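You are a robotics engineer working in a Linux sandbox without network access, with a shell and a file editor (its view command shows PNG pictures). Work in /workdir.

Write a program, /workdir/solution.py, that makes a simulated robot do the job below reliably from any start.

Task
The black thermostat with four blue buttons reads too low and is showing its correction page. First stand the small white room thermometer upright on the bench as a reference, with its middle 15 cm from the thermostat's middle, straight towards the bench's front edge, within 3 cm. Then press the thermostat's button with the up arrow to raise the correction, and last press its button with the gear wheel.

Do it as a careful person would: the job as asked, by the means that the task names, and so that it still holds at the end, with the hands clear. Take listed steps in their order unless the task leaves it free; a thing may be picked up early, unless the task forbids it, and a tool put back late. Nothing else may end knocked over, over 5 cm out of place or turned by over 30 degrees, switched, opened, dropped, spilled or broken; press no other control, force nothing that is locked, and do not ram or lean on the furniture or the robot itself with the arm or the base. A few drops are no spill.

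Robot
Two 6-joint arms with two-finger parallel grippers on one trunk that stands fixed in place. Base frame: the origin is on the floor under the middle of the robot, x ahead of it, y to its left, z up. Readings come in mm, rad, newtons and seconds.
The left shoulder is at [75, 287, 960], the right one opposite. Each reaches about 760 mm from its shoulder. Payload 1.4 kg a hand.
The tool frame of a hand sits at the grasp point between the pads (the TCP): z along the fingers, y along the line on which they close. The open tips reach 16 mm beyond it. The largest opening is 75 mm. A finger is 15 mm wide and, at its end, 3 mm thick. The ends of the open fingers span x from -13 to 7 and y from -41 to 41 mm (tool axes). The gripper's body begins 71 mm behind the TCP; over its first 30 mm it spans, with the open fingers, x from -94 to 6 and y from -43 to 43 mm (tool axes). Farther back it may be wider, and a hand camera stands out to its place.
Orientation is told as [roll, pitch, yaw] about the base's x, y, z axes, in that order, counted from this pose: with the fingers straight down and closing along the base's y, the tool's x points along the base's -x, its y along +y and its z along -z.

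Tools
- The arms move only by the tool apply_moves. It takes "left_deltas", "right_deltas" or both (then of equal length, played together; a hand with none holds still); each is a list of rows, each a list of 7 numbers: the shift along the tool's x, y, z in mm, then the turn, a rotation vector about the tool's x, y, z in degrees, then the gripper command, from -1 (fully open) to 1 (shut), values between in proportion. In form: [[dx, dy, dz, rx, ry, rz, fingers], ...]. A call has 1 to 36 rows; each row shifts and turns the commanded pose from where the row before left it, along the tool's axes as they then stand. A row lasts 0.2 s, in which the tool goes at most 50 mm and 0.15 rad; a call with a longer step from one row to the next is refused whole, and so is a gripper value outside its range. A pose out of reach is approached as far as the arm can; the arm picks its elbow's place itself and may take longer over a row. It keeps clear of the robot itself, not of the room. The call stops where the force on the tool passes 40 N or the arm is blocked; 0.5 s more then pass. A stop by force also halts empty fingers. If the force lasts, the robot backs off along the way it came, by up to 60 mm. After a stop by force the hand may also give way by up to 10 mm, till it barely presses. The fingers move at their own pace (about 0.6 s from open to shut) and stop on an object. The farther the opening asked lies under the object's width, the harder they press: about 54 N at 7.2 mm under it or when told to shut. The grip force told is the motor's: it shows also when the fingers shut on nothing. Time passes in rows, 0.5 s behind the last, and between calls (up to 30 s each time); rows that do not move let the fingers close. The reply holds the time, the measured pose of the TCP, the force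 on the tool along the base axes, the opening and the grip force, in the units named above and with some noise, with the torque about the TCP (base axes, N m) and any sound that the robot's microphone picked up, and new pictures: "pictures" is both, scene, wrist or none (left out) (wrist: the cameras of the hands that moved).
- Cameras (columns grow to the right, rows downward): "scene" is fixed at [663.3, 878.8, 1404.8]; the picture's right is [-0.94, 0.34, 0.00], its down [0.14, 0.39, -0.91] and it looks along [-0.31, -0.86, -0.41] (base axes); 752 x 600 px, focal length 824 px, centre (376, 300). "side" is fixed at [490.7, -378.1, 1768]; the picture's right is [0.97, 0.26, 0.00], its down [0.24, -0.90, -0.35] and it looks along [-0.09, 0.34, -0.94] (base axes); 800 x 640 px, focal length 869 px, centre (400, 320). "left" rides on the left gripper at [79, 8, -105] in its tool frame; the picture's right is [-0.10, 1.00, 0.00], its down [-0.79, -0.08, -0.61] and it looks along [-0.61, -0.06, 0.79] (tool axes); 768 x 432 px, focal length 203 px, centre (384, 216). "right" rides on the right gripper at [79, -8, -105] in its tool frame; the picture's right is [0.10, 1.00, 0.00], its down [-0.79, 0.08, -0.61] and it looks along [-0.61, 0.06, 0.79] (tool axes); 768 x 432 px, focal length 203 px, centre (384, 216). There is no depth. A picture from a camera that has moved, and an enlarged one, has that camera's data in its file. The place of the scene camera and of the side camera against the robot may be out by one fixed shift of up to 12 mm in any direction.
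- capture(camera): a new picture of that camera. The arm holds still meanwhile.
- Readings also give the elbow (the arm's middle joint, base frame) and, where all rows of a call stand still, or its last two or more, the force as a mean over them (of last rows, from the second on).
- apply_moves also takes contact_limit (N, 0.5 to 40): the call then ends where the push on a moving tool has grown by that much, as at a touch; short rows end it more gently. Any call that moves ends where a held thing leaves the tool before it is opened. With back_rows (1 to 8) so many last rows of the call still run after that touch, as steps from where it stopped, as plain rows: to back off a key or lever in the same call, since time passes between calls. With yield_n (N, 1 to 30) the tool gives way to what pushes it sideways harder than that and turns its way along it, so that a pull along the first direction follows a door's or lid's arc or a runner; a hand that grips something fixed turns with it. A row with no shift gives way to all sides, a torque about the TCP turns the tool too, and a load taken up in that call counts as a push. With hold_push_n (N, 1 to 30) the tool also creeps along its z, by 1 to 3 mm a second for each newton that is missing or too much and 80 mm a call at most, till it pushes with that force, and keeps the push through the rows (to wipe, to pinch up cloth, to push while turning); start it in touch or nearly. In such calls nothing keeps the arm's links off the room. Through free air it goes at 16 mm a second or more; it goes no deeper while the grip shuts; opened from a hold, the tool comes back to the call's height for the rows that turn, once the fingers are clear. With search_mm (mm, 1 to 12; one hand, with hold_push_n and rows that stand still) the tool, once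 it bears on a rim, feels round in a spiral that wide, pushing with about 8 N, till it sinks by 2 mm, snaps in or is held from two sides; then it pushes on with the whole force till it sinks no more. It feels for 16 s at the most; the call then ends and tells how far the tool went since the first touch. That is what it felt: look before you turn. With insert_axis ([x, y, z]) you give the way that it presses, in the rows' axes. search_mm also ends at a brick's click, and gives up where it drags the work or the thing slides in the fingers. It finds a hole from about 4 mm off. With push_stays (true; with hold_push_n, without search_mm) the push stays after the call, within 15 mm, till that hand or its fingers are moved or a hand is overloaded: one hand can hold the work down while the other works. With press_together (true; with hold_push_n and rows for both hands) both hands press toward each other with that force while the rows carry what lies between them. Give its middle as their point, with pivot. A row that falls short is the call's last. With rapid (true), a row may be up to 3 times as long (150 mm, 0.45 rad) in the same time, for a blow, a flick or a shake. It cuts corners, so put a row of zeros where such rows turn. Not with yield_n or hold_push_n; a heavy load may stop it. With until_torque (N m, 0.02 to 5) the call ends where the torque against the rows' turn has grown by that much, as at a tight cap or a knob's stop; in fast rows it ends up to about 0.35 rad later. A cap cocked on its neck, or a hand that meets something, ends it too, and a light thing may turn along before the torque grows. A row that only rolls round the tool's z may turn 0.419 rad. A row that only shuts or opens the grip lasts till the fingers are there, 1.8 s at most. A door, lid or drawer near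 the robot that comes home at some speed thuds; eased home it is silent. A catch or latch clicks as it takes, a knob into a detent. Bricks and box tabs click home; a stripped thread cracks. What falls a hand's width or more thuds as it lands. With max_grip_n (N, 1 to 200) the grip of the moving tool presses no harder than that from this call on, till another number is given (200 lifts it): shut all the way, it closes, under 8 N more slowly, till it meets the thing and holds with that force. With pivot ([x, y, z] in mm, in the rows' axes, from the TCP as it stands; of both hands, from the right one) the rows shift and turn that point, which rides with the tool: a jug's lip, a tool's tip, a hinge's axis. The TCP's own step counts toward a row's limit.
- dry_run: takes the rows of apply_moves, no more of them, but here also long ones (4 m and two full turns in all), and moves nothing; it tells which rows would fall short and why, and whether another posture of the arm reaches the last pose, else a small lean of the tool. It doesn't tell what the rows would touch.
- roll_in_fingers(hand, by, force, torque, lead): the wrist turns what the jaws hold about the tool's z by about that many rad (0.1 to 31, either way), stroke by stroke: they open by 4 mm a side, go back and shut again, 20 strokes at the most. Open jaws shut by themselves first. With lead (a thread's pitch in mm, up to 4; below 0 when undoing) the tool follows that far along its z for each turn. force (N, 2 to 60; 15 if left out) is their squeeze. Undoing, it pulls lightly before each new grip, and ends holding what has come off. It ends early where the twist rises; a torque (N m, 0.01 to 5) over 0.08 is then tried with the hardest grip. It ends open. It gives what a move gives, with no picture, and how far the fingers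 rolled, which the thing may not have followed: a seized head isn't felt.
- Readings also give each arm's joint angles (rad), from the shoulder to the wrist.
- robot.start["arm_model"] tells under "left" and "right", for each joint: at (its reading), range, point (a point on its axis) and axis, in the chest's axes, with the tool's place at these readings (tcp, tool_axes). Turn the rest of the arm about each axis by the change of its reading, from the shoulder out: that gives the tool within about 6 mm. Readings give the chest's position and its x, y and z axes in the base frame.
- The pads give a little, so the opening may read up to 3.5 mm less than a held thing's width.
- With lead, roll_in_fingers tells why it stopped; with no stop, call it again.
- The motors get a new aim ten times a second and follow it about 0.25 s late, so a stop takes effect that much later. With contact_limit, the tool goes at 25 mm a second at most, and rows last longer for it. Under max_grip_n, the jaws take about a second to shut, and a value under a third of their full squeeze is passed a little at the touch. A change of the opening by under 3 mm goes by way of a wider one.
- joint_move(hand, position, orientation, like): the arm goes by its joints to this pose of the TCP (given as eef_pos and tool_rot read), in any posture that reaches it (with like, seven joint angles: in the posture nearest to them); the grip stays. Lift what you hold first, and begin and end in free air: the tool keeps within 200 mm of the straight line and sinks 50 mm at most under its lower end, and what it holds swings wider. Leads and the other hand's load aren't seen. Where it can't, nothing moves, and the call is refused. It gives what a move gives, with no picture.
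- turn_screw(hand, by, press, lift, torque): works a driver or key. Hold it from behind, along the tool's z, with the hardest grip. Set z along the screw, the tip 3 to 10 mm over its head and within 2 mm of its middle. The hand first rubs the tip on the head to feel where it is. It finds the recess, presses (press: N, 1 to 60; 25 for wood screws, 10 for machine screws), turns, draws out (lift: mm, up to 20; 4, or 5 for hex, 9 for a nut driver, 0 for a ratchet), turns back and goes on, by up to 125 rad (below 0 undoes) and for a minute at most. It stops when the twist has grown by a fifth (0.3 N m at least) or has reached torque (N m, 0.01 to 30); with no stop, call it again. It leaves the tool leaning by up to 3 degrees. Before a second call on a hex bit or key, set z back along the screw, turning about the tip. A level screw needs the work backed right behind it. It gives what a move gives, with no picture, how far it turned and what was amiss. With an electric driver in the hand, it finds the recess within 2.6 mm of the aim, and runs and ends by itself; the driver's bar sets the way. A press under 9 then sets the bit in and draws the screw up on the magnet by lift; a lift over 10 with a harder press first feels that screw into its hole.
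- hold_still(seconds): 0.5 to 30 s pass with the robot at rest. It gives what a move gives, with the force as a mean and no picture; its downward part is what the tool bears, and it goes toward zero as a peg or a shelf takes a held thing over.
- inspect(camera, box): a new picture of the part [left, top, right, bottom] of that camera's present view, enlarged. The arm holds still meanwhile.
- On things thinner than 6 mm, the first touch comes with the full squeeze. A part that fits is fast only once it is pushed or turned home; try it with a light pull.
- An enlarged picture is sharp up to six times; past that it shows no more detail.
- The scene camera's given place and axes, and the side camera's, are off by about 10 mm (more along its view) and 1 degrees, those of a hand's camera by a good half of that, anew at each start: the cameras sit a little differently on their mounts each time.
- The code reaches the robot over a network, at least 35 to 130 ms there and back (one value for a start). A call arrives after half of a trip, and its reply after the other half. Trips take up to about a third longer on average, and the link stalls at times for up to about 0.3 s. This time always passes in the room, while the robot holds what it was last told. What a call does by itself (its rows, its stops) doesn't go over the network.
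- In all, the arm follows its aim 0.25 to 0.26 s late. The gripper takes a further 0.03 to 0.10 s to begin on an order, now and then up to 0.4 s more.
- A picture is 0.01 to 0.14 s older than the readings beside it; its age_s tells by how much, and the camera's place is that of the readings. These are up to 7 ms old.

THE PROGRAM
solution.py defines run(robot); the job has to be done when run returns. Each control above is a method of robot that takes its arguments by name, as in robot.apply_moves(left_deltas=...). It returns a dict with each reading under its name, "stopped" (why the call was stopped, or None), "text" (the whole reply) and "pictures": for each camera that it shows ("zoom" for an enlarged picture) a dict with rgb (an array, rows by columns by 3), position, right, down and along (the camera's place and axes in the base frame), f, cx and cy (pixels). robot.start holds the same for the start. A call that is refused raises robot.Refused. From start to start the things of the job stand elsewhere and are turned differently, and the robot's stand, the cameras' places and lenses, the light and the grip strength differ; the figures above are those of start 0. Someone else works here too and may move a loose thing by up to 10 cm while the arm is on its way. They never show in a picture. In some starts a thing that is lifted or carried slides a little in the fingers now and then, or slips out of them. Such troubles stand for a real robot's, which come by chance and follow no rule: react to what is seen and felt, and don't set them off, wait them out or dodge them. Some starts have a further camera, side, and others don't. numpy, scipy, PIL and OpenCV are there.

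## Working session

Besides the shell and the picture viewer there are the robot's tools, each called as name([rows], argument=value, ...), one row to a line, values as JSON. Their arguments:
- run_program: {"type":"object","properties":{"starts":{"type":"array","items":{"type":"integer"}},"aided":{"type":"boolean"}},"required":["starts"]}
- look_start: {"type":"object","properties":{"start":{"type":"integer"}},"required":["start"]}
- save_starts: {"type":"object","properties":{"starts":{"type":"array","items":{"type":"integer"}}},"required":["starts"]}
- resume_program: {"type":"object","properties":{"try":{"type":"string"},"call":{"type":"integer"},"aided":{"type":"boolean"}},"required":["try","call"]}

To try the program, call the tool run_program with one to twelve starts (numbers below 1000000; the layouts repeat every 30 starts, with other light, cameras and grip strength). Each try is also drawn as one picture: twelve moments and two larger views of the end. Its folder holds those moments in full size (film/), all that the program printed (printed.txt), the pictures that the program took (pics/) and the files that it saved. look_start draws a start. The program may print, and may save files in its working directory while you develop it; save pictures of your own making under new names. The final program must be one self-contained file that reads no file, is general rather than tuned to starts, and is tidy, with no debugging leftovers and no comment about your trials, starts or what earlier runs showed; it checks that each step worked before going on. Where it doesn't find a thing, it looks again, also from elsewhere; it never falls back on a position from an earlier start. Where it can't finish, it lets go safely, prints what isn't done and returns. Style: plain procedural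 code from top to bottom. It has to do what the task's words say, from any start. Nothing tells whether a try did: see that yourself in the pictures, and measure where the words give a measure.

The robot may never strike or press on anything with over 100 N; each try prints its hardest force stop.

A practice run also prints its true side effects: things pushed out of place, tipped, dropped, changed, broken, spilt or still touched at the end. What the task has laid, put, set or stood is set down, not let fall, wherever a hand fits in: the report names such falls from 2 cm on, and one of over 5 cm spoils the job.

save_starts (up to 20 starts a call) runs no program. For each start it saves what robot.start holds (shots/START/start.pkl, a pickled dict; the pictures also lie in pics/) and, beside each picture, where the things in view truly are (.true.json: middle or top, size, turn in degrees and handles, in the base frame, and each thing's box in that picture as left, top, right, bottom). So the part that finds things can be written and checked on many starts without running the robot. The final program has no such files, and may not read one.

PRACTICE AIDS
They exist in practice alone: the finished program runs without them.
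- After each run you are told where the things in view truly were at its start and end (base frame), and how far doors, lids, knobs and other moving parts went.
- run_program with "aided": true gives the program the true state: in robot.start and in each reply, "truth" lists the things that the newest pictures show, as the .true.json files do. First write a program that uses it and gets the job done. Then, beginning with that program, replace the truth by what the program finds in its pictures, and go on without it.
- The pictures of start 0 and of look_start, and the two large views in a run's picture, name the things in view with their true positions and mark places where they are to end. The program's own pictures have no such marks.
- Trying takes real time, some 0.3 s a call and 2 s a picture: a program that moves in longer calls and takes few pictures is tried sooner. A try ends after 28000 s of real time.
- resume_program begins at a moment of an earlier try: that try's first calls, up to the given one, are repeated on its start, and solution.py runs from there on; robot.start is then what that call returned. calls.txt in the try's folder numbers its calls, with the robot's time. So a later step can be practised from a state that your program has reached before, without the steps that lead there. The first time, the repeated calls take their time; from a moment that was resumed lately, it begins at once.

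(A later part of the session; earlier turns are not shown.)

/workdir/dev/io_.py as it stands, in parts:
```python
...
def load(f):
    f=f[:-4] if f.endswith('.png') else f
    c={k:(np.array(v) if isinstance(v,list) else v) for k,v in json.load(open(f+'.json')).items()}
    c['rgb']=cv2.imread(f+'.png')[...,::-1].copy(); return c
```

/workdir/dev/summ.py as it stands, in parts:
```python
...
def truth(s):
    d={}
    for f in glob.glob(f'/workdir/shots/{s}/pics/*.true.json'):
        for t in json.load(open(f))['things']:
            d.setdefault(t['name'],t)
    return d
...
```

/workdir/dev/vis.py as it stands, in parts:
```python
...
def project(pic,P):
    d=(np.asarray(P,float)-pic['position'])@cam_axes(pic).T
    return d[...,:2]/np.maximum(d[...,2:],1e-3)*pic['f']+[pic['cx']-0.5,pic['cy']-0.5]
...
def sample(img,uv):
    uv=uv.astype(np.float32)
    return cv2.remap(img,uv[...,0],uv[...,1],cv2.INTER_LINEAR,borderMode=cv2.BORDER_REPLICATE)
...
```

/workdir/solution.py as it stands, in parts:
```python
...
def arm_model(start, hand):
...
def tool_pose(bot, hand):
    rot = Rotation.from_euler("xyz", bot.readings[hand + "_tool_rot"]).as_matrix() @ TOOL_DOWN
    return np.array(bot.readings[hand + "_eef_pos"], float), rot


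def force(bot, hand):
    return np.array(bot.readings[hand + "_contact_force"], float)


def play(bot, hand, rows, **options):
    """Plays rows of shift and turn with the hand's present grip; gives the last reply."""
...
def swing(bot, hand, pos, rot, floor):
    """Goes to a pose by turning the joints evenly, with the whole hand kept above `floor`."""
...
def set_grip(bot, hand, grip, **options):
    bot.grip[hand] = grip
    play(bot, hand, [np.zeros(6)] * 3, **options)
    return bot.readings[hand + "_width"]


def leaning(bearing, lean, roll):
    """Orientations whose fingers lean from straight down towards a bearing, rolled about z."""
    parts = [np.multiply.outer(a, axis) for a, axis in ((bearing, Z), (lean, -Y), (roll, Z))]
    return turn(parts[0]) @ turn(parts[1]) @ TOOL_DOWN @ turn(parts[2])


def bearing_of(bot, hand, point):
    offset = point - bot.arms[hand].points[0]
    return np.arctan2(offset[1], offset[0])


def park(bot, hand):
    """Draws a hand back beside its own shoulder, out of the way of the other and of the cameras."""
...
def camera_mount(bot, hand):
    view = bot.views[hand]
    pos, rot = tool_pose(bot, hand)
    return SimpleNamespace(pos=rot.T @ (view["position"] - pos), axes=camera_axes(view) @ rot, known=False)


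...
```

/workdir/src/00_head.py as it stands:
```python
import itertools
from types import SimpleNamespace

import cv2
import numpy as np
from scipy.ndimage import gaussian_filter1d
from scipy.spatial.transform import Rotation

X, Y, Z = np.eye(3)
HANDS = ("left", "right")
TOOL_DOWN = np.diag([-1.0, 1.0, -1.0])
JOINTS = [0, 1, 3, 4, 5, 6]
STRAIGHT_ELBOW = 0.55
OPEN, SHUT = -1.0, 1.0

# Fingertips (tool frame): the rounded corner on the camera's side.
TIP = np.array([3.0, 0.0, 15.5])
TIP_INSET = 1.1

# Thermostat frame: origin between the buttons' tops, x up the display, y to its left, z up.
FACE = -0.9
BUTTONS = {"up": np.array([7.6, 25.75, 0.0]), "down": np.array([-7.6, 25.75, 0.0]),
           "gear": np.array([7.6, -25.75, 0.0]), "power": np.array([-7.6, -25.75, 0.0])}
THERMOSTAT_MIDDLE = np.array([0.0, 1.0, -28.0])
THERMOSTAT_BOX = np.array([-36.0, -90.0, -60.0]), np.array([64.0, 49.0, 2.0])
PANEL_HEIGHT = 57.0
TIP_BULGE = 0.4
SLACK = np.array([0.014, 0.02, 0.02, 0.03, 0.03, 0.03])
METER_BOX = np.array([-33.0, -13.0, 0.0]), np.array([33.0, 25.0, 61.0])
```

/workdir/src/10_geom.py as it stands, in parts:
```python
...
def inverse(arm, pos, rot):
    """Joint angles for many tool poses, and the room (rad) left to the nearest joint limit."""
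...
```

```bash
cd /workdir; grep -E "width|OFF|offset" runs/007_start28/printed.txt runs/007_start9/printed.txt | cut -c1-220; ls runs/007_start13; cat dev/vis.py dev/t3.py dev/t4.py dev/summ.py dev/io_.py
```

```text
runs/007_start28/printed.txt:  offset left [5.72 5.02 0.79] 0.41
runs/007_start28/printed.txt:  offset left [5.9  5.03 0.69] 0.33
runs/007_start28/printed.txt:  offset left [-1.67 -0.19  2.28] 0.2
runs/007_start28/printed.txt:width 38.1 [-1.67 -0.19  2.28]
runs/007_start28/printed.txt:  offset left [-4.15 -0.62  5.92] 0.15
runs/007_start28/printed.txt:width 18.9 [-4.15 -0.62  5.92]
runs/007_start28/printed.txt:OFF (0, 0) e [ 0.16 -0.34  6.94] pressed [-0.14 -0.21  2.21] False [ 0.4 -0.1  1.9] d [0.3  0.4  0.87]
runs/007_start28/printed.txt:OFF (2, 0) e [-1.6   0.14  1.28] pressed [3.09 0.34 6.65] False [ 0.  -0.8  1.7] d [0.29 0.41 0.87]
runs/007_start28/printed.txt:OFF (4, 0) e [0.06 0.28 5.5 ] pressed [3.88 0.38 1.07] False [-0.4  0.7  1.5] d [0.29 0.41 0.86]
runs/007_start28/printed.txt:OFF (-2, 0) e [0.16 0.51 7.31] pressed [-0.14  0.03  4.81] False [-0.2 -1.1  1.5] d [0.29 0.4  0.87]
runs/007_start28/printed.txt:OFF (-4, 0) e [-0.44  0.02  6.98] pressed [-3.74 -0.15  3.73] False [ 0.3 -1.3  1.2] d [0.29 0.41 0.87]
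runs/007_start28/printed.txt:OFF (0, 2) e [-0.45  0.1   5.99] pressed [0.02 3.12 1.26] False [-0.4 -1.1  0.5] d [0.29 0.4  0.87]
runs/007_start28/printed.txt:OFF (0, 4) e [0.02 0.16 4.92] pressed [0.09 4.16 1.54] False [ 1.5 -1.4  2.3] d [0.29 0.41 0.86]
runs/007_start28/printed.txt:OFF (0, -2) e [0.5  0.01 5.92] pressed [ 0.94 -2.16  1.45] True [ 2.4 -0.4  3.6] d [0.3  0.41 0.86]
runs/007_start28/printed.txt:OFF (0, -4) e [-0.52  0.02  7.06] pressed [-0.03 -4.12  1.52] True [ 2.  -2.2  2.5] d [0.29 0.41 0.86]
runs/007_start28/printed.txt:OFF (0, 0) e [-0.17  0.    6.59] pressed [0.63 1.02 2.24] False [-0.5 -1.   1.7] d [0.29 0.4  0.87]
runs/007_start9/printed.txt:  offset left [-9.82  1.08  1.21] 0.44
runs/007_start9/printed.txt:  offset left [-9.78  1.1   1.31] 0.37
runs/007_start9/printed.txt:  offset left [-0.89 -0.06  1.68] 0.17
runs/007_start9/printed.txt:width 38.1 [-0.89 -0.06  1.68]
runs/007_start9/printed.txt:  offset left [-3.23 -0.43  5.88] 0.07
runs/007_start9/printed.txt:width 18.9 [-3.23 -0.43  5.88]
runs/007_start9/printed.txt:OFF (0, 0) e [-0.58 -0.62  2.81] pressed [-0.45  0.36  3.18] False [ 1.3 -0.2  1.4] d [ 0.32 -0.11  0.94]
runs/007_start9/printed.txt:OFF (2, 0) e [0.12 0.57 6.5 ] pressed [2.31 0.59 1.86] False [2.7 0.3 3.7] d [ 0.32 -0.11  0.94]
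runs/007_start9/printed.txt:OFF (4, 0) e [-1.55  0.66  1.88] pressed [ 5.28 -0.18  7.08] False [-0.8  0.3  1.5] d [ 0.32 -0.11  0.94]
runs/007_start9/printed.txt:OFF (-2, 0) e [-1.35  0.88  3.86] pressed [-2.22  0.07  3.36] False [0.9 1.2 1.7] d [ 0.32 -0.1   0.94]
runs/007_start9/printed.txt:OFF (-4, 0) e [0.82 0.33 7.26] pressed [-3.9   0.12  1.81] True [-1.7  0.6  2.2] d [ 0.32 -0.1   0.94]
runs/007_start9/printed.txt:OFF (0, 2) e [ 0.02 -0.25  5.84] pressed [0.94 1.58 1.98] True [ 3.1 -0.1  3. ] d [ 0.33 -0.11  0.94]
runs/007_start9/printed.txt:OFF (0, 4) e [ 0.04 -0.13  6.57] pressed [0.29 3.73 2.56] False [1.2 0.  2.8] d [ 0.32 -0.11  0.94]
runs/007_start9/printed.txt:OFF (0, -2) e [-0.47  0.04  4.85] pressed [ 0.81 -2.11  2.18] False [0.2 0.9 1.5] d [ 0.33 -0.11  0.94]
runs/007_start9/printed.txt:OFF (0, -4) e [0.21 0.01 6.32] pressed [-0.15 -4.83  1.71] False [1.4 0.2 2.6] d [ 0.32 -0.11  0.94]
runs/007_start9/printed.txt:OFF (0, 0) e [ 1.16 -0.19  9.39] pressed [-1.02  0.28  1.66] True [ 8.1 -1.6  5.9] d [ 0.32 -0.11  0.94]
calls.txt
film
film.png
pics
printed.txt
solution.py
import numpy as np, cv2
from scipy.spatial.transform import Rotation as Rot
from scipy.ndimage import gaussian_filter1d
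X,Y,Z=np.eye(3)
def unit(v): return v/np.linalg.norm(v,axis=-1,keepdims=True)
def turn(v): return Rot.from_rotvec(v).as_matrix()
def cam_axes(pic): return np.array([pic['right'],pic['down'],pic['along']])
def project(pic,P):
    d=(np.asarray(P,float)-pic['position'])@cam_axes(pic).T
    return d[...,:2]/np.maximum(d[...,2:],1e-3)*pic['f']+[pic['cx']-0.5,pic['cy']-0.5]
def ray(pic,uv):
    uv=np.asarray(uv,float)
    q=(uv-[pic['cx']-0.5,pic['cy']-0.5])/pic['f']
    return unit(np.concatenate([q,np.ones_like(q[...,:1])],-1)@np.linalg.inv(cam_axes(pic)).T)
def on_level(pic,uv,z):
    d=ray(pic,uv); return pic['position']+d*((z-pic['position'][2])/d[...,2:])
def sample(img,uv):
    uv=uv.astype(np.float32)
    return cv2.remap(img,uv[...,0],uv[...,1],cv2.INTER_LINEAR,borderMode=cv2.BORDER_REPLICATE)
def inside(pic,uv,m=0):
    H,W=pic['rgb'].shape[:2]
    return (uv[...,0]>=m)&(uv[...,0]<=W-1-m)&(uv[...,1]>=m)&(uv[...,1]<=H-1-m)
def outline(c,a,b,r,step=1.5,e1=X,e2=Y):
    """rounded rectangle: points, tangents, outward normals"""
    P=[];N=[]
    for k in range(4):
        n=np.array([np.cos(k*np.pi/2),np.sin(k*np.pi/2)]); t=np.array([-n[1],n[0]])
        h,l=(a,b-r) if k%2==0 else (b,a-r)
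        m=int(round(2*l/step))
        for s in (np.arange(m)+.5)/max(m,1)*2*l-l: P.append(n*h+t*s); N.append(n)
        m=int(round(r*np.pi/2/step))
        for s in (np.arange(m)+.5)/max(m,1)*np.pi/2:
            d=n*np.cos(s)+t*np.sin(s); P.append(n*(h-r)+t*l+r*d); N.append(d)
    P=np.array(P);N=np.array(N);E=np.array([e1,e2])
    return np.asarray(c)+P@E, np.c_[-N[:,1],N[:,0]]@E, N@E
def panel_model(dz=-1.0,disp=(0.3,0,7.35,15.25),line=(0,0,14.35,32.25),rb=3.9):
    parts=[(outline([disp[0],disp[1],dz],disp[2],disp[3],2.0,1.5),0)]
    parts+=[(outline([sx*7.5,sy*25.75,dz],rb,rb,rb,1.5),1) for sx in(1,-1) for sy in(1,-1)]
    parts+=[(outline([line[0],line[1],dz],line[2],line[3],2.5,2.0),2)]
    return [np.concatenate([p[0][i] for p in parts]) for i in range(3)]+[np.concatenate([[p[1]]*len(p[0][0]) for p in parts])]
def match_panel(pic,img,model,R,t,reach):
    P,T,N,kind=model
    W=P@R.T+t; uv=project(pic,W); tg=unit(project(pic,W+0.2*T@R.T)-uv); n=np.c_[tg[:,1],-tg[:,0]]
    out=((project(pic,W+0.2*N@R.T)-uv)*n).sum(1); n*=np.sign(out)[:,None]
    px=pic['f']/np.linalg.norm(t-pic['position'])
    s=np.arange(-np.ceil(reach*px)-4,np.ceil(reach*px)+4.1,0.5)
    prof=np.mean([sample(img,uv[:,None]+s[:,None]*n[:,None]+k*tg[:,None]) for k in(-1.5,0,1.5)],0)
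    edge=-gaussian_filter1d(prof,2.0,axis=1,order=1)*5
    ridge=-gaussian_filter1d(prof,2.5,axis=1,order=2)*25
    resp=np.where((kind==2)[:,None],ridge,edge)
    w=resp*np.exp(-0.5*(s/(reach*px))**2); w[:,:6]=0; w[:,-6:]=0
    j=np.clip(w.argmax(1),1,len(s)-2); i=np.arange(len(j))
    a,b,c=resp[i,j-1],resp[i,j],resp[i,j+1]
    off=s[j]+0.5*np.clip(0.5*(a-c)/np.minimum(a-2*b+c,-1e-6),-1,1)
    ok=(b>12)&inside(pic,uv,3)
    return uv+off[:,None]*n,n,ok
def solve_pose(pic,P,target,n,R,t,scale,R0,t0,sig):
    for _ in range(4):
        W=P@R.T; uv=project(pic,W+t); e=((target-uv)*n).sum(1)
        J=np.stack([((project(pic,W+t+1e-2*(np.cross(a,W)/30 if k<3 else a))-uv)*n).sum(1)/1e-2 for k,a in enumerate([X,Y,Z]*2)],1)
        w=1/(1+(e/scale)**2)**2/scale**2
        pr=np.r_[Rot.from_matrix(R0@R.T).as_rotvec()*30,t0-t]; pw=1/np.r_[np.array(sig[:3])*30,sig[3:]]**2
        d=np.linalg.solve(J.T@(w[:,None]*J)+np.diag(pw),J.T@(w*e)+pw*pr)
        R=turn(d[:3]/30)@R; t=t+d[3:]
    return R,t,((target-project(pic,P@R.T+t))*n).sum(1)
def fit_panel(pic,R,t,model):
    img=cv2.GaussianBlur(pic['rgb'][...,2].astype(np.float32),(0,0),0.7)
    R0,t0=R,t; px=pic['f']/np.linalg.norm(t-pic['position'])
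    for reach in (3,3,2,1.5,1,0.6,0.4):
        tg,n,ok=match_panel(pic,img,model,R,t,reach)
        R,t,e=solve_pose(pic,model[0][ok],tg[ok],n[ok],R,t,max(0.8,reach*px/2),R0,t0,[.1,.1,.2,20,20,20])
    return R,t,e,ok,tg
def display_blobs(pic):
    im=pic['rgb'].astype(np.float32); r,g,b=im[...,0],im[...,1],im[...,2]
    m=((b-r>70)&(b>170)&(g>0.5*b)).astype(np.uint8)
    n,lab,st,ce=cv2.connectedComponentsWithStats(m)
    return lab,st
def guess_panel(pic,z=855):
    lab,st=display_blobs(pic); k=1+st[1:,4].argmax()
    v,u=np.nonzero(lab==k); W=on_level(pic,np.c_[u,v],z)
    (cx,cy),(a,b),ang=cv2.minAreaRect(W[:,:2].astype(np.float32))
    ang=np.radians(ang+(90 if a>b else 0)); ang=(ang+np.pi/2)%np.pi-np.pi/2
    return turn(Z*ang),np.array([cx,cy,z+1]),(a,b)
def rect(pic,R,t,w,h,s,z=0):
    u,v=np.meshgrid(np.arange(-w*s,w*s+1)/s,np.arange(-h*s,h*s+1)/s)
    return sample(pic['rgb'],project(pic,np.stack([-v,-u,0*u+z],-1)@R.T+t))

def meter_candidates(pic,bench,box=(250,850,-550,450),count=6):
    xs,ys=np.arange(box[0],box[1],2.),np.arange(box[2],box[3],2.)
    G=np.stack([*np.meshgrid(xs,ys),np.full((len(ys),len(xs)),bench+59.5)],-1)
    uv=project(pic,G); im=np.log(sample(pic['rgb'].astype(np.float32),uv)+10)
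    grey=im.mean(2); 
    tint=im-grey[...,None]; lit=grey>np.percentile(grey,70); tint-=np.median(tint[lit],0)
    colour=np.linalg.norm(tint,axis=2)
    around=cv2.resize(cv2.medianBlur((cv2.resize(grey,None,fx=.25,fy=.25,interpolation=cv2.INTER_AREA)*40).astype(np.uint8),17),grey.shape[::-1]).astype(np.float32)/40
    u,v=np.meshgrid(np.arange(-17,18)*2.,np.arange(-17,18)*2.)
    best=np.full(grey.shape,-9.,np.float32); yaw=np.zeros(grey.shape)
    for a in np.radians(np.arange(0,180,10)):
        x,y=u*np.cos(a)+v*np.sin(a),v*np.cos(a)-u*np.sin(a)
        def mean(img,m): return cv2.filter2D(img,-1,(m/m.sum()).astype(np.float32))
        key=(abs(x)<8.5)&(abs(y)<4.5); ends=[(abs(x-s)<6.5)&(abs(y)<6.5) for s in(-23,23)]; both=ends[0]|ends[1]
        w=np.minimum(mean(grey,ends[0]),mean(grey,ends[1]))
        spread=np.sqrt(np.maximum(mean(grey**2,both)-mean(grey,both)**2,0))
        s=np.minimum(w-mean(grey,key),0.4)+np.minimum(w-around,0.25)-2*spread-2*mean(colour,both)
        s=np.minimum(s,2*(w-mean(grey,key)))
        yaw[s>best]=a; best=np.maximum(best,s)
    best[~inside(pic,uv,4)]=-9
    out=[]
    for _ in range(count):
        j,i=np.unravel_index(best.argmax(),best.shape)
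        out.append((float(best[j,i]),np.array([xs[i],ys[j],bench]),yaw[j,i]))
        best[max(j-15,0):j+16,max(i-15,0):i+16]=-9
    return out
import sys,pickle,time; sys.path.insert(0,'/workdir/dev')
from vis import *; from summ import truth
for s in range(40):
    S=pickle.load(open(f'shots/{s}/start.pkl','rb')); m=truth(s)['room thermometer']; o=f'{s:2d}'
    for cam in('side','scene','left','right'):
        C=meter_candidates(S['pictures'][cam],800.)
        k=[i for i,c in enumerate(C) if np.linalg.norm(c[1][:2]-m['centre'][:2])<(70 if cam!='side' else 45)]
        f=[c[0] for i,c in enumerate(C) if i not in k[:1]][0]
        o+=f' | {cam} '+(f'#{k[0]} {C[k[0]][0]:.2f} d{np.linalg.norm(C[k[0]][1][:2]-m["centre"][:2]):3.0f} y{(np.degrees(C[k[0]][2])-m["yaw"]+90)%180-90:4.0f}' if k else '--                ')+f' f{f:.2f}'
    print(o)
import sys,pickle,time; sys.path.insert(0,'/workdir/dev')
exec(open('src/00_head.py').read()); exec(open('src/10_geom.py').read())
from summ import truth
S=pickle.load(open('shots/0/start.pkl','rb')); arms={h:arm_model(S,h) for h in HANDS}
ST={5:[661,0,828],13:[684,79,830]}
for s in range(30):
    T=truth(s); m=T['room thermometer']; st=np.array(T['thermostat']['centre'] if 'thermostat' in T else ST[s])
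    t0=time.time(); o=f'{s:2d} '
    Rm=turn(Z*np.radians(m['yaw'])); pm=np.array(m['centre'])+Rm@[0,-6,5]; goal=np.array([st[0]-150,st[1],834])
    for h in HANDS:
        fl,th,ph=grid([0,180],np.arange(-40,51,10),[0,-8,8])
        G=turn(np.outer(fl,Z))@turn(np.outer(th,-Y))@TOOL_DOWN
        R=Rm@turn(np.outer(ph,X))@G
        r1=np.minimum(inverse(arms[h],np.tile(pm,(len(R),1)),R)[1],inverse(arms[h],pm+Z*25-R[:,:,2]*45,R)[1])
        th2,ya=grid(np.arange(-40,51,10),np.arange(-180,180,10))
        R2=turn(np.outer(ya,Z))@turn(np.outer(th2,-Y))@TOOL_DOWN
        r2=np.minimum(inverse(arms[h],np.tile(goal,(len(R2),1)),R2)[1],inverse(arms[h],goal+Z*25-R2[:,:,2]*45,R2)[1]).reshape(10,-1).max(1)
        room=np.minimum(r1.reshape(2,10,3),r2[None,:,None]).ravel()
        cost=np.where(room>0.15,abs(th)+3*abs(ph),99); k=cost.argmin()
        o+=f'| {h} '+(f'th {np.degrees(th[k]):3.0f} lean {np.degrees(ph[k]):2.0f} room {room[k]:.2f}' if cost[k]<99 else f'none pick {r1.max():5.2f} put {r2.max():5.2f}')
    for b,dy in (('up',25),('gear',-27)):
        p=st+[9,dy,28]; best=(-9,)
        for h in HANDS:
            az,pi,ro=grid(np.arange(-40,41,10),np.arange(15,66,5),np.arange(-110,111,10))
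            az=az+np.arctan2(*(p-arms[h].points[0])[1::-1])
            R=turn(np.outer(az,Z))@turn(np.outer(pi,-Y))@TOOL_DOWN@turn(np.outer(ro,Z))
            d=-R[:,2,:]; el=np.degrees(np.arcsin((121*d[:,2]-74*d[:,0])/142)); ok=(d[:,0]>0.25)&(el>15)
            R,d,el=R[ok],d[ok],el[ok]; tcp=p-R@[4,0,16]
            room=np.minimum(inverse(arms[h],tcp,R)[1],inverse(arms[h],tcp+Z*30,R)[1])
            k=np.where(room>0.2,el,-9).argmax()
            if room[k]>0.2 and el[k]>best[0]: best=(el[k].round(),h,d[k].round(2),np.degrees(ro[ok][k]).round())
        o+=f'| {b} '+' '.join(map(str,best))
    print(o)
import pickle,json,glob,sys,os
import numpy as np
def truth(s):
    d={}
    for f in glob.glob(f'/workdir/shots/{s}/pics/*.true.json'):
        for t in json.load(open(f))['things']:
            d.setdefault(t['name'],t)
    return d
if __name__=='__main__':
  for s in range(40):
    S=pickle.load(open(f'shots/{s}/start.pkl','rb')); T=truth(s)
    g=lambda n,k: T.get(n,{}).get(k)
    print(s,list(S['pictures']),'bench',g('work bench','top'),g('work bench','size'),g('work bench','yaw'))
    print('    stat',g('thermostat','centre'),g('thermostat','yaw'),g('thermostat','tilt'),g('thermostat','size'),' meter',g('room thermometer','centre'),g('room thermometer','yaw'),g('room thermometer','tilt'),g('room thermometer','size'))
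    print('    up',g('up arrow button','handles'),'set',g('settings button','handles'),'dn',g('down arrow button','handles'),'pw',g('power button','handles'), 'scene',S['pictures']['scene']['position'], S['left_eef_pos'],S['right_eef_pos'])
import json,cv2,numpy as np,glob
def load(f):
    f=f[:-4] if f.endswith('.png') else f
    c={k:(np.array(v) if isinstance(v,list) else v) for k,v in json.load(open(f+'.json')).items()}
    c['rgb']=cv2.imread(f+'.png')[...,::-1].copy(); return c
```

```bash
cd /workdir; sed -i 's/^TIP_INSET = 1.1/TIP_INSET = 1.83/' src/00_head.py
cat > dev/setup.py <<'E'
def setup(robot):
    start = robot.start
    bot = SimpleNamespace(robot=robot, readings=dict(start), views=dict(start["pictures"]),
                          arms={h: arm_model(start, h) for h in HANDS}, grip={h: OPEN for h in HANDS}, bench=800.)
    bot.mounts = {h: camera_mount(bot, h) for h in HANDS}
    return bot
E
cat > dev/exp_stair.py <<'E'
def run(robot):
    import pickle
    np.set_printoptions(suppress=True,precision=2)
    bot=setup(robot)
    hand='left'
    park(bot,'right')
    set_grip(bot,hand,SHUT)
    p=np.array([600,130,930.]); R=leaning(bearing_of(bot,hand,p),0.7,0.9)
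    print(swing(bot,hand,p,R,900))
    L=[]; cmd=np.zeros(3)
    def go(shift,n=1,z=0,tag=''):
        nonlocal cmd
        r=play(bot,hand,[np.r_[shift@R/n,0,0,0]]*n+[np.zeros(6)]*z); cmd=cmd+shift
        L.append((tag,r['t'],cmd.copy(),tool_pose(bot,hand),np.array(r[hand+'_joint angles']),force(bot,hand),r['stopped']))
        return r
    def hold(s):
        r=robot.hold_still(seconds=s); bot.readings.update(r)
        L.append(('hold',r['t'],cmd.copy(),tool_pose(bot,hand),np.array(r[hand+'_joint angles']),force(bot,hand),None))
    hold(1); hold(5)
    for ax,name in ((Z,'z'),(X,'x'),(Y,'y')):
        for s in (1,-1,1):
            for i in range(14): go(s*ax*1.5,tag=name)
            hold(.5); hold(3)
        go(-ax*21,4,tag=name)
    for i in range(2):
        for s in (1,-1):
            for k in range(3): go(s*Z*8,1,tag='fast'); hold(1)
    for i in range(2):
        for s in (1,-1):
            go(s*Z*24,3,1,tag='fast'); hold(1)
    print(go(X*200,8)['text'])
    print(go(Z*0)['text'])
    hold(1)
    go(-X*50,3)
    pickle.dump((L,R,bot.arms[hand]),open('log.pkl','wb'))
E
cat > dev/build.sh <<'E'
#!/bin/bash
# build.sh [extra files]
cd /workdir; : > solution.py
for f in src/*.py "$@"; do cat $f >> solution.py; echo -e "\n" >> solution.py; done
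python3 -c "import ast;ast.parse(open('solution.py').read())"
E
dev/build.sh dev/setup.py dev/exp_stair.py; python3 -c "import matplotlib; print(matplotlib.__version__)"
```

```text
Traceback (most recent call last):
  File "<string>", line 1, in <module>
    import matplotlib; print(matplotlib.__version__)
    ^^^^^^^^^^^^^^^^^
ModuleNotFoundError: No module named 'matplotlib'
```

run_program(starts=[13])

```text
start 13: the program ran to its end; ended at 206 s after 188 calls; force stops 0; side effects: none; picture: runs/008_start13/film.png
truly, at the start (base frame, mm): room thermometer middle [540.0, -119.0, 829.0], turned -50.0 degrees; work bench top [750.0, 50.0, 800.0], turned -90.0 degrees; up arrow button middle [694.0, 103.0, 857.0], slid to -0.0 (shut 0.0, open 1.0); settings button middle [689.0, 52.0, 856.0], slid to -0.0 (shut 0.0, open 1.0); unit button middle [535.0, -123.0, 858.0], slid to -0.0 (shut 0.0, open 2.0); power button middle [675.0, 53.0, 857.0], slid to -0.0 (shut 0.0, open 1.0); down arrow button middle [679.0, 105.0, 858.0], slid to -0.0 (shut 0.0, open 1.0)
truly, at the end (base frame, mm): room thermometer middle [540.0, -119.0, 829.0], turned -50.0 degrees; work bench top [750.0, 50.0, 800.0], turned -90.0 degrees; up arrow button middle [694.0, 103.0, 857.0], slid to -0.0 (shut 0.0, open 1.0); settings button middle [689.0, 52.0, 856.0], slid to -0.0 (shut 0.0, open 1.0); down arrow button middle [679.0, 105.0, 858.0], slid to -0.0 (shut 0.0, open 1.0); power button middle [675.0, 53.0, 857.0], slid to -0.0 (shut 0.0, open 1.0); thermostat middle [683.0, 80.0, 830.0], turned -95.0 degrees; heater lead middle [675.0, 132.0, 806.0]; sensor housing middle [724.0, 77.0, 829.0], slid to 0.0 (shut 0.0, open 0.0); heater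 lock ring middle [672.0, 29.0, 834.0], turned to 0.0 degrees (shut 0.0, open 360.0); sensor cap middle [738.0, 76.0, 829.0], turned -95.0 degrees; heater plug middle [671.0, 18.0, 834.0], turned 148.0 degrees; supply lead middle [750.0, 11.0, 807.0]; capacitor middle [850.0, 265.0, 807.0], turned -60.0 degrees; unit button middle [535.0, -123.0, 858.0], slid to -0.0 (shut 0.0, open 2.0); terminal block middle [870.0, 295.0, 805.0], turned -78.0 degrees
truly, parts that move: up arrow button slides from 0 (shut) to 1 (open) mm: -0 at the start, -0 to -0 on the way, -0 at the end; settings button slides from 0 (shut) to 1 (open) mm: -0 at the start, -0 to -0 on the way, -0 at the end; unit button slides from 0 (shut) to 2 (open) mm: -0 at the start, -0 to -0 on the way, -0 at the end; power button slides from 0 (shut) to 1 (open) mm: -0 at the start, -0 to -0 on the way, -0 at the end; down arrow button slides from 0 (shut) to 1 (open) mm: -0 at the start, -0 to -0 on the way, -0 at the end; heater lock ring turns from 0 (shut) to 360 (open) degrees: 0 at the start, 0 to 0 on the way, 0 at the end; sensor housing slides from 0 (shut) to 0 (open) mm: 0 at the start, 0 to 0 on the way, 0 at the end
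True
t: 202.0
left_eef_pos: [681.6, 130.9, 934.8]
left_tool_rot: [0.604, -0.419, -1.335]
left_contact_force: [-5.6, 0.9, 1.1]
left_ft_torque: [0.0, -0.09, 0.07]
left_width: 0.0
left_grasp_force: 43.0
left_joint angles: [0.323, 1.192, 0.0, 0.314, 0.915, 1.588, -0.887]
left_elbow: [312.1, 215.9, 1057.8]
left hand out of reach, approached as far as the arm can: row 4 (row 4: the arm is stretched; short by 20.0 mm and 0.0 rad)
right_eef_pos: [272.9, -449.2, 1014.5]
right_tool_rot: [-0.012, -0.002, -0.002]
right_contact_force: [-0.5, 0.8, 0.3]
right_ft_torque: [-0.02, -0.01, -0.02]
right_width: 74.9
right_grasp_force: 0.0
right_joint angles: [-0.52, 0.094, 0.0, 1.59, 1.45, 1.581, -0.52]
right_elbow: [99.0, -322.1, 1223.1]
left joints allow a turn about the tool's z of: [1.047, 0.0]
chest position: [-0.1, -0.2, 959.8]
chest axes: [[1.0, 0.0, 0.0], [0.0, 1.0, 0.0], [0.0, 0.0, 1.0]]
t: 202.8
left_eef_pos: [681.7, 130.9, 938.8]
left_tool_rot: [0.612, -0.422, -1.337]
left_contact_force: [-6.5, 0.6, 0.0]
left_mean force: [-6.44, 1.6, 0.68]
left_ft_torque: [-0.02, -0.07, 0.05]
left_width: 0.0
left_grasp_force: 43.2
left_joint angles: [0.323, 1.182, 0.0, 0.323, 0.909, 1.588, -0.887]
left_elbow: [311.0, 215.9, 1060.0]
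right_eef_pos: [272.9, -449.2, 1014.5]
right_tool_rot: [-0.012, -0.002, -0.002]
right_contact_force: [0.1, -0.5, -1.1]
right_mean force: [0.15, -0.13, -0.4]
right_ft_torque: [-0.01, 0.0, 0.02]
right_width: 74.9
right_grasp_force: 0.0
right_joint angles: [-0.52, 0.094, 0.0, 1.59, 1.45, 1.581, -0.52]
right_elbow: [99.0, -322.1, 1223.1]
left joints allow a turn about the tool's z of: [1.047, 0.0]
chest position: [-0.1, -0.2, 959.8]
chest axes: [[1.0, 0.0, 0.0], [0.0, 1.0, 0.0], [0.0, 0.0, 1.0]]
```

```bash
cd /workdir; cat > dev/plot.py <<'E'
import numpy as np, cv2
def plot(series,size=(420,300),title=''):
    W,H=size; im=np.full((H,W,3),255,np.uint8)
    A=np.vstack([np.c_[x,y] for x,y in series]); lo,hi=A.min(0),A.max(0); hi=np.maximum(hi,lo+1e-6)
    cols=[(200,0,0),(0,0,220),(0,150,0),(0,140,200),(160,0,160),(0,0,0)]
    for k,(x,y) in enumerate(series):
        P=((np.c_[x,y]-lo)/(hi-lo)*[W-60,-(H-50)]+[45,H-25]).astype(np.int32)
        cv2.polylines(im,[P],False,cols[k%6],1)
        for p in P: cv2.circle(im,tuple(map(int,p)),2,cols[k%6],-1)
    for t,p in ((title,(120,14)),(f'{hi[1]:.3g}',(0,25)),(f'{lo[1]:.3g}',(0,H-25)),(f'{lo[0]:.3g}',(40,H-5)),(f'{hi[0]:.3g}',(W-50,H-5))): cv2.putText(im,t,p,0,.45,(0,0,0))
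    return im
E
cat > /tmp/a.py <<'E'
import sys,pickle; sys.path.insert(0,'dev')
from plot import *
exec(open('src/00_head.py').read()); exec(open('src/10_geom.py').read())
np.set_printoptions(suppress=True,precision=3,linewidth=150)
L,R,arm=pickle.load(open('runs/008_start13/log.pkl','rb'))
t=np.array([l[1] for l in L]); C=np.array([l[2] for l in L]); P=np.array([l[3][0] for l in L]); Q=np.array([l[4] for l in L])[:,JOINTS]
print(arm.limits.T, arm.points)
n=len(L)-4
qc,_=inverse(arm,P[0]+C,np.tile(L[0][3][1],(len(L),1,1)))
ims=[plot([(t[:n],C[:n,k]),(t[:n],(P-P[0])[:n,k])],(1260,200),'xyz'[k]) for k in range(3)]
J=[plot([(qc[:n,j]-qc[0,j],Q[:n,j]-Q[0,j])],title=f'joint {j}') for j in range(6)]
cv2.imwrite('dev/v.png',np.vstack(ims+[np.hstack(J[:3]),np.hstack(J[3:])]))
for l in L[-4:]: print(l[2],l[3][0]-P[0],l[6])
E
python3 /tmp/a.py
```

```text
[[-2.583 -1.536  0.035 -1.536  0.035 -2.059]
 [ 3.019  2.059  3.054  1.536  3.107  2.059]] [[  59.9  299.8  918.9]
 [  75.3  287.   959.8]
 [ 105.1  262.2 1220.9]
 [ 296.9  102.7 1258.3]
 [ 327.6   77.1 1184.6]
 [ 297.6  102.4 1149. ]]
[200.   0.   0.] [82.2  0.7  4.7] None
[200.   0.   0.] [82.3  0.7  8.7] None
[200.   0.   0.] [ 68.4   5.5 -28.4] None
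[150.   0.   0.] [ 28.8   1.3 -18.5] None
```

View /workdir/dev/v.png

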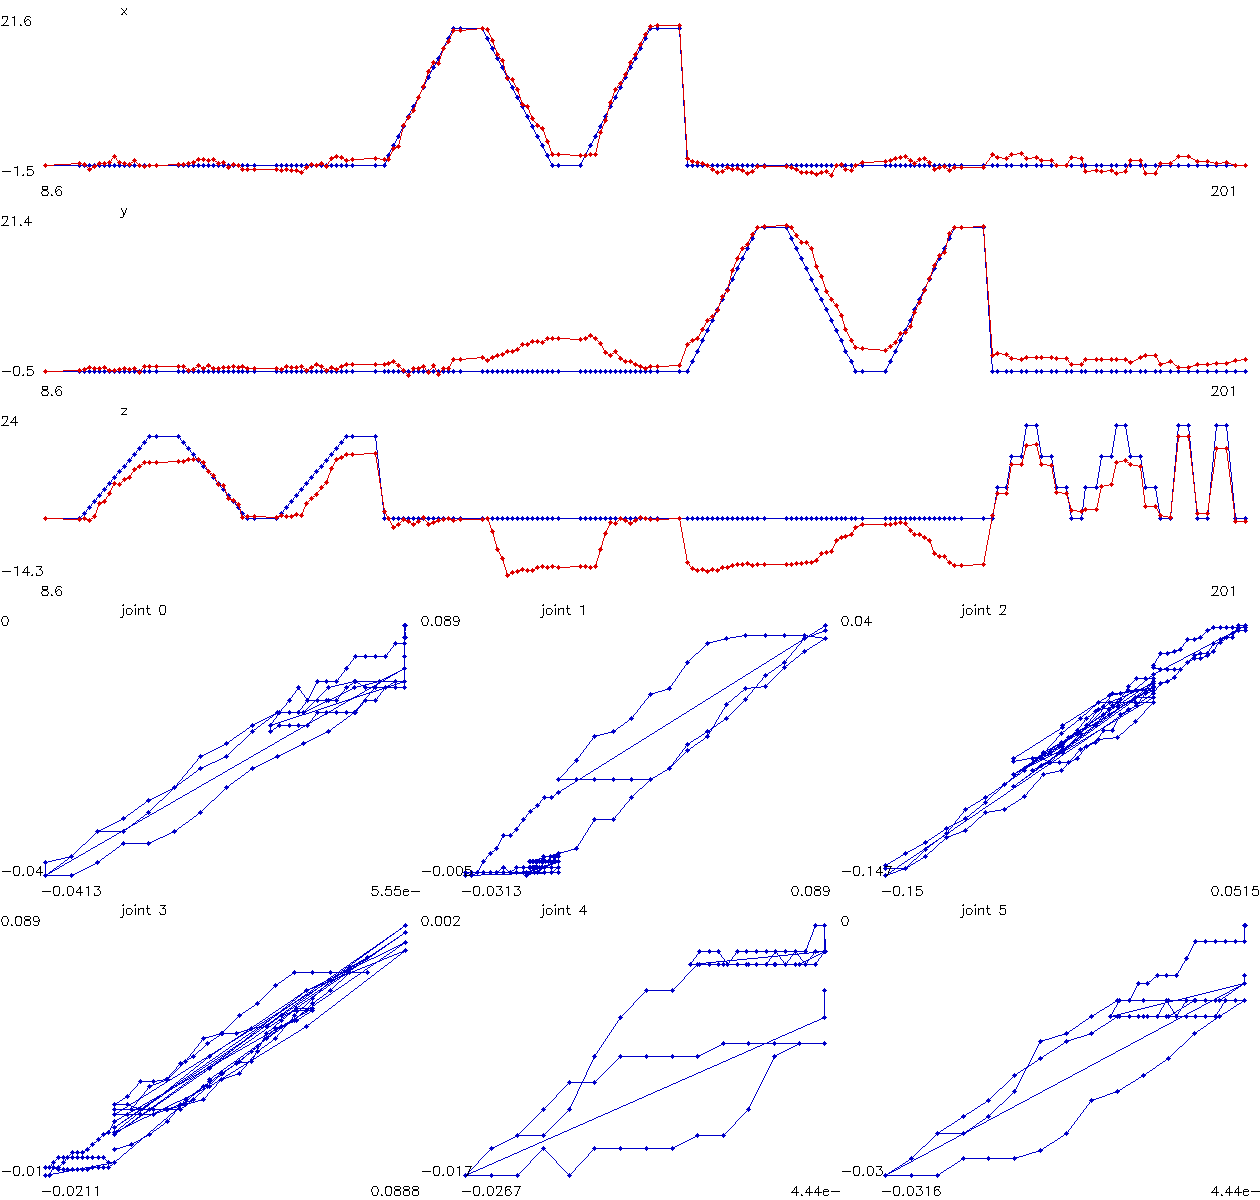

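```bash
cd /workdir; cat > /tmp/a.py <<'E'
import sys,pickle; sys.path.insert(0,'dev')
from vis import *; from summ import truth
rows=[]
for cam in ('side','scene','right'):
    ims=[]
    for s in range(0,20):
        S=pickle.load(open(f'shots/{s}/start.pkl','rb')); m=truth(s)['room thermometer']; p=S['pictures'][cam]
        uv=project(p,m['centre']); r=75*p['f']/max((np.array(m['centre'])-p['position'])@p['along'],50)
        g=np.stack(np.meshgrid(*[np.linspace(-r,r,140)]*2),-1)+uv
        ims.append(sample(p['rgb'],g))
    rows+= [np.hstack(ims[:10]),np.hstack(ims[10:])]
cv2.imwrite('dev/v.png',np.vstack(rows)[...,::-1])
E
python3 /tmp/a.py; ls runs/003_start0/pics runs/004_start28/pics | head -60
```

```text
runs/003_start0/pics:
000_left.json
000_left.png
000_right.json
000_right.png
000_scene.json
000_scene.png
000_side.json
000_side.png
001_zoom.json
001_zoom.png
002_zoom.json
002_zoom.png
003_zoom.json
003_zoom.png
004_zoom.json
004_zoom.png
005_left.json
005_left.png
008_left.json
008_left.png
009_zoom.json
009_zoom.png
010_left.json
010_left.png
010_scene.json
010_scene.png
011_zoom.json
011_zoom.png
012_zoom.json
012_zoom.png

runs/004_start28/pics:
000_left.json
000_left.png
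000_right.json
000_right.png
000_scene.json
000_scene.png
000_side.json
000_side.png
001_zoom.json
001_zoom.png
002_zoom.json
002_zoom.png
003_zoom.json
003_zoom.png
004_zoom.json
004_zoom.png
005_left.json
005_left.png
006_left.json
006_left.png
007_zoom.json
007_zoom.png
012_left.json
012_left.png
012_scene.json
012_scene.png
013_zoom.json
```

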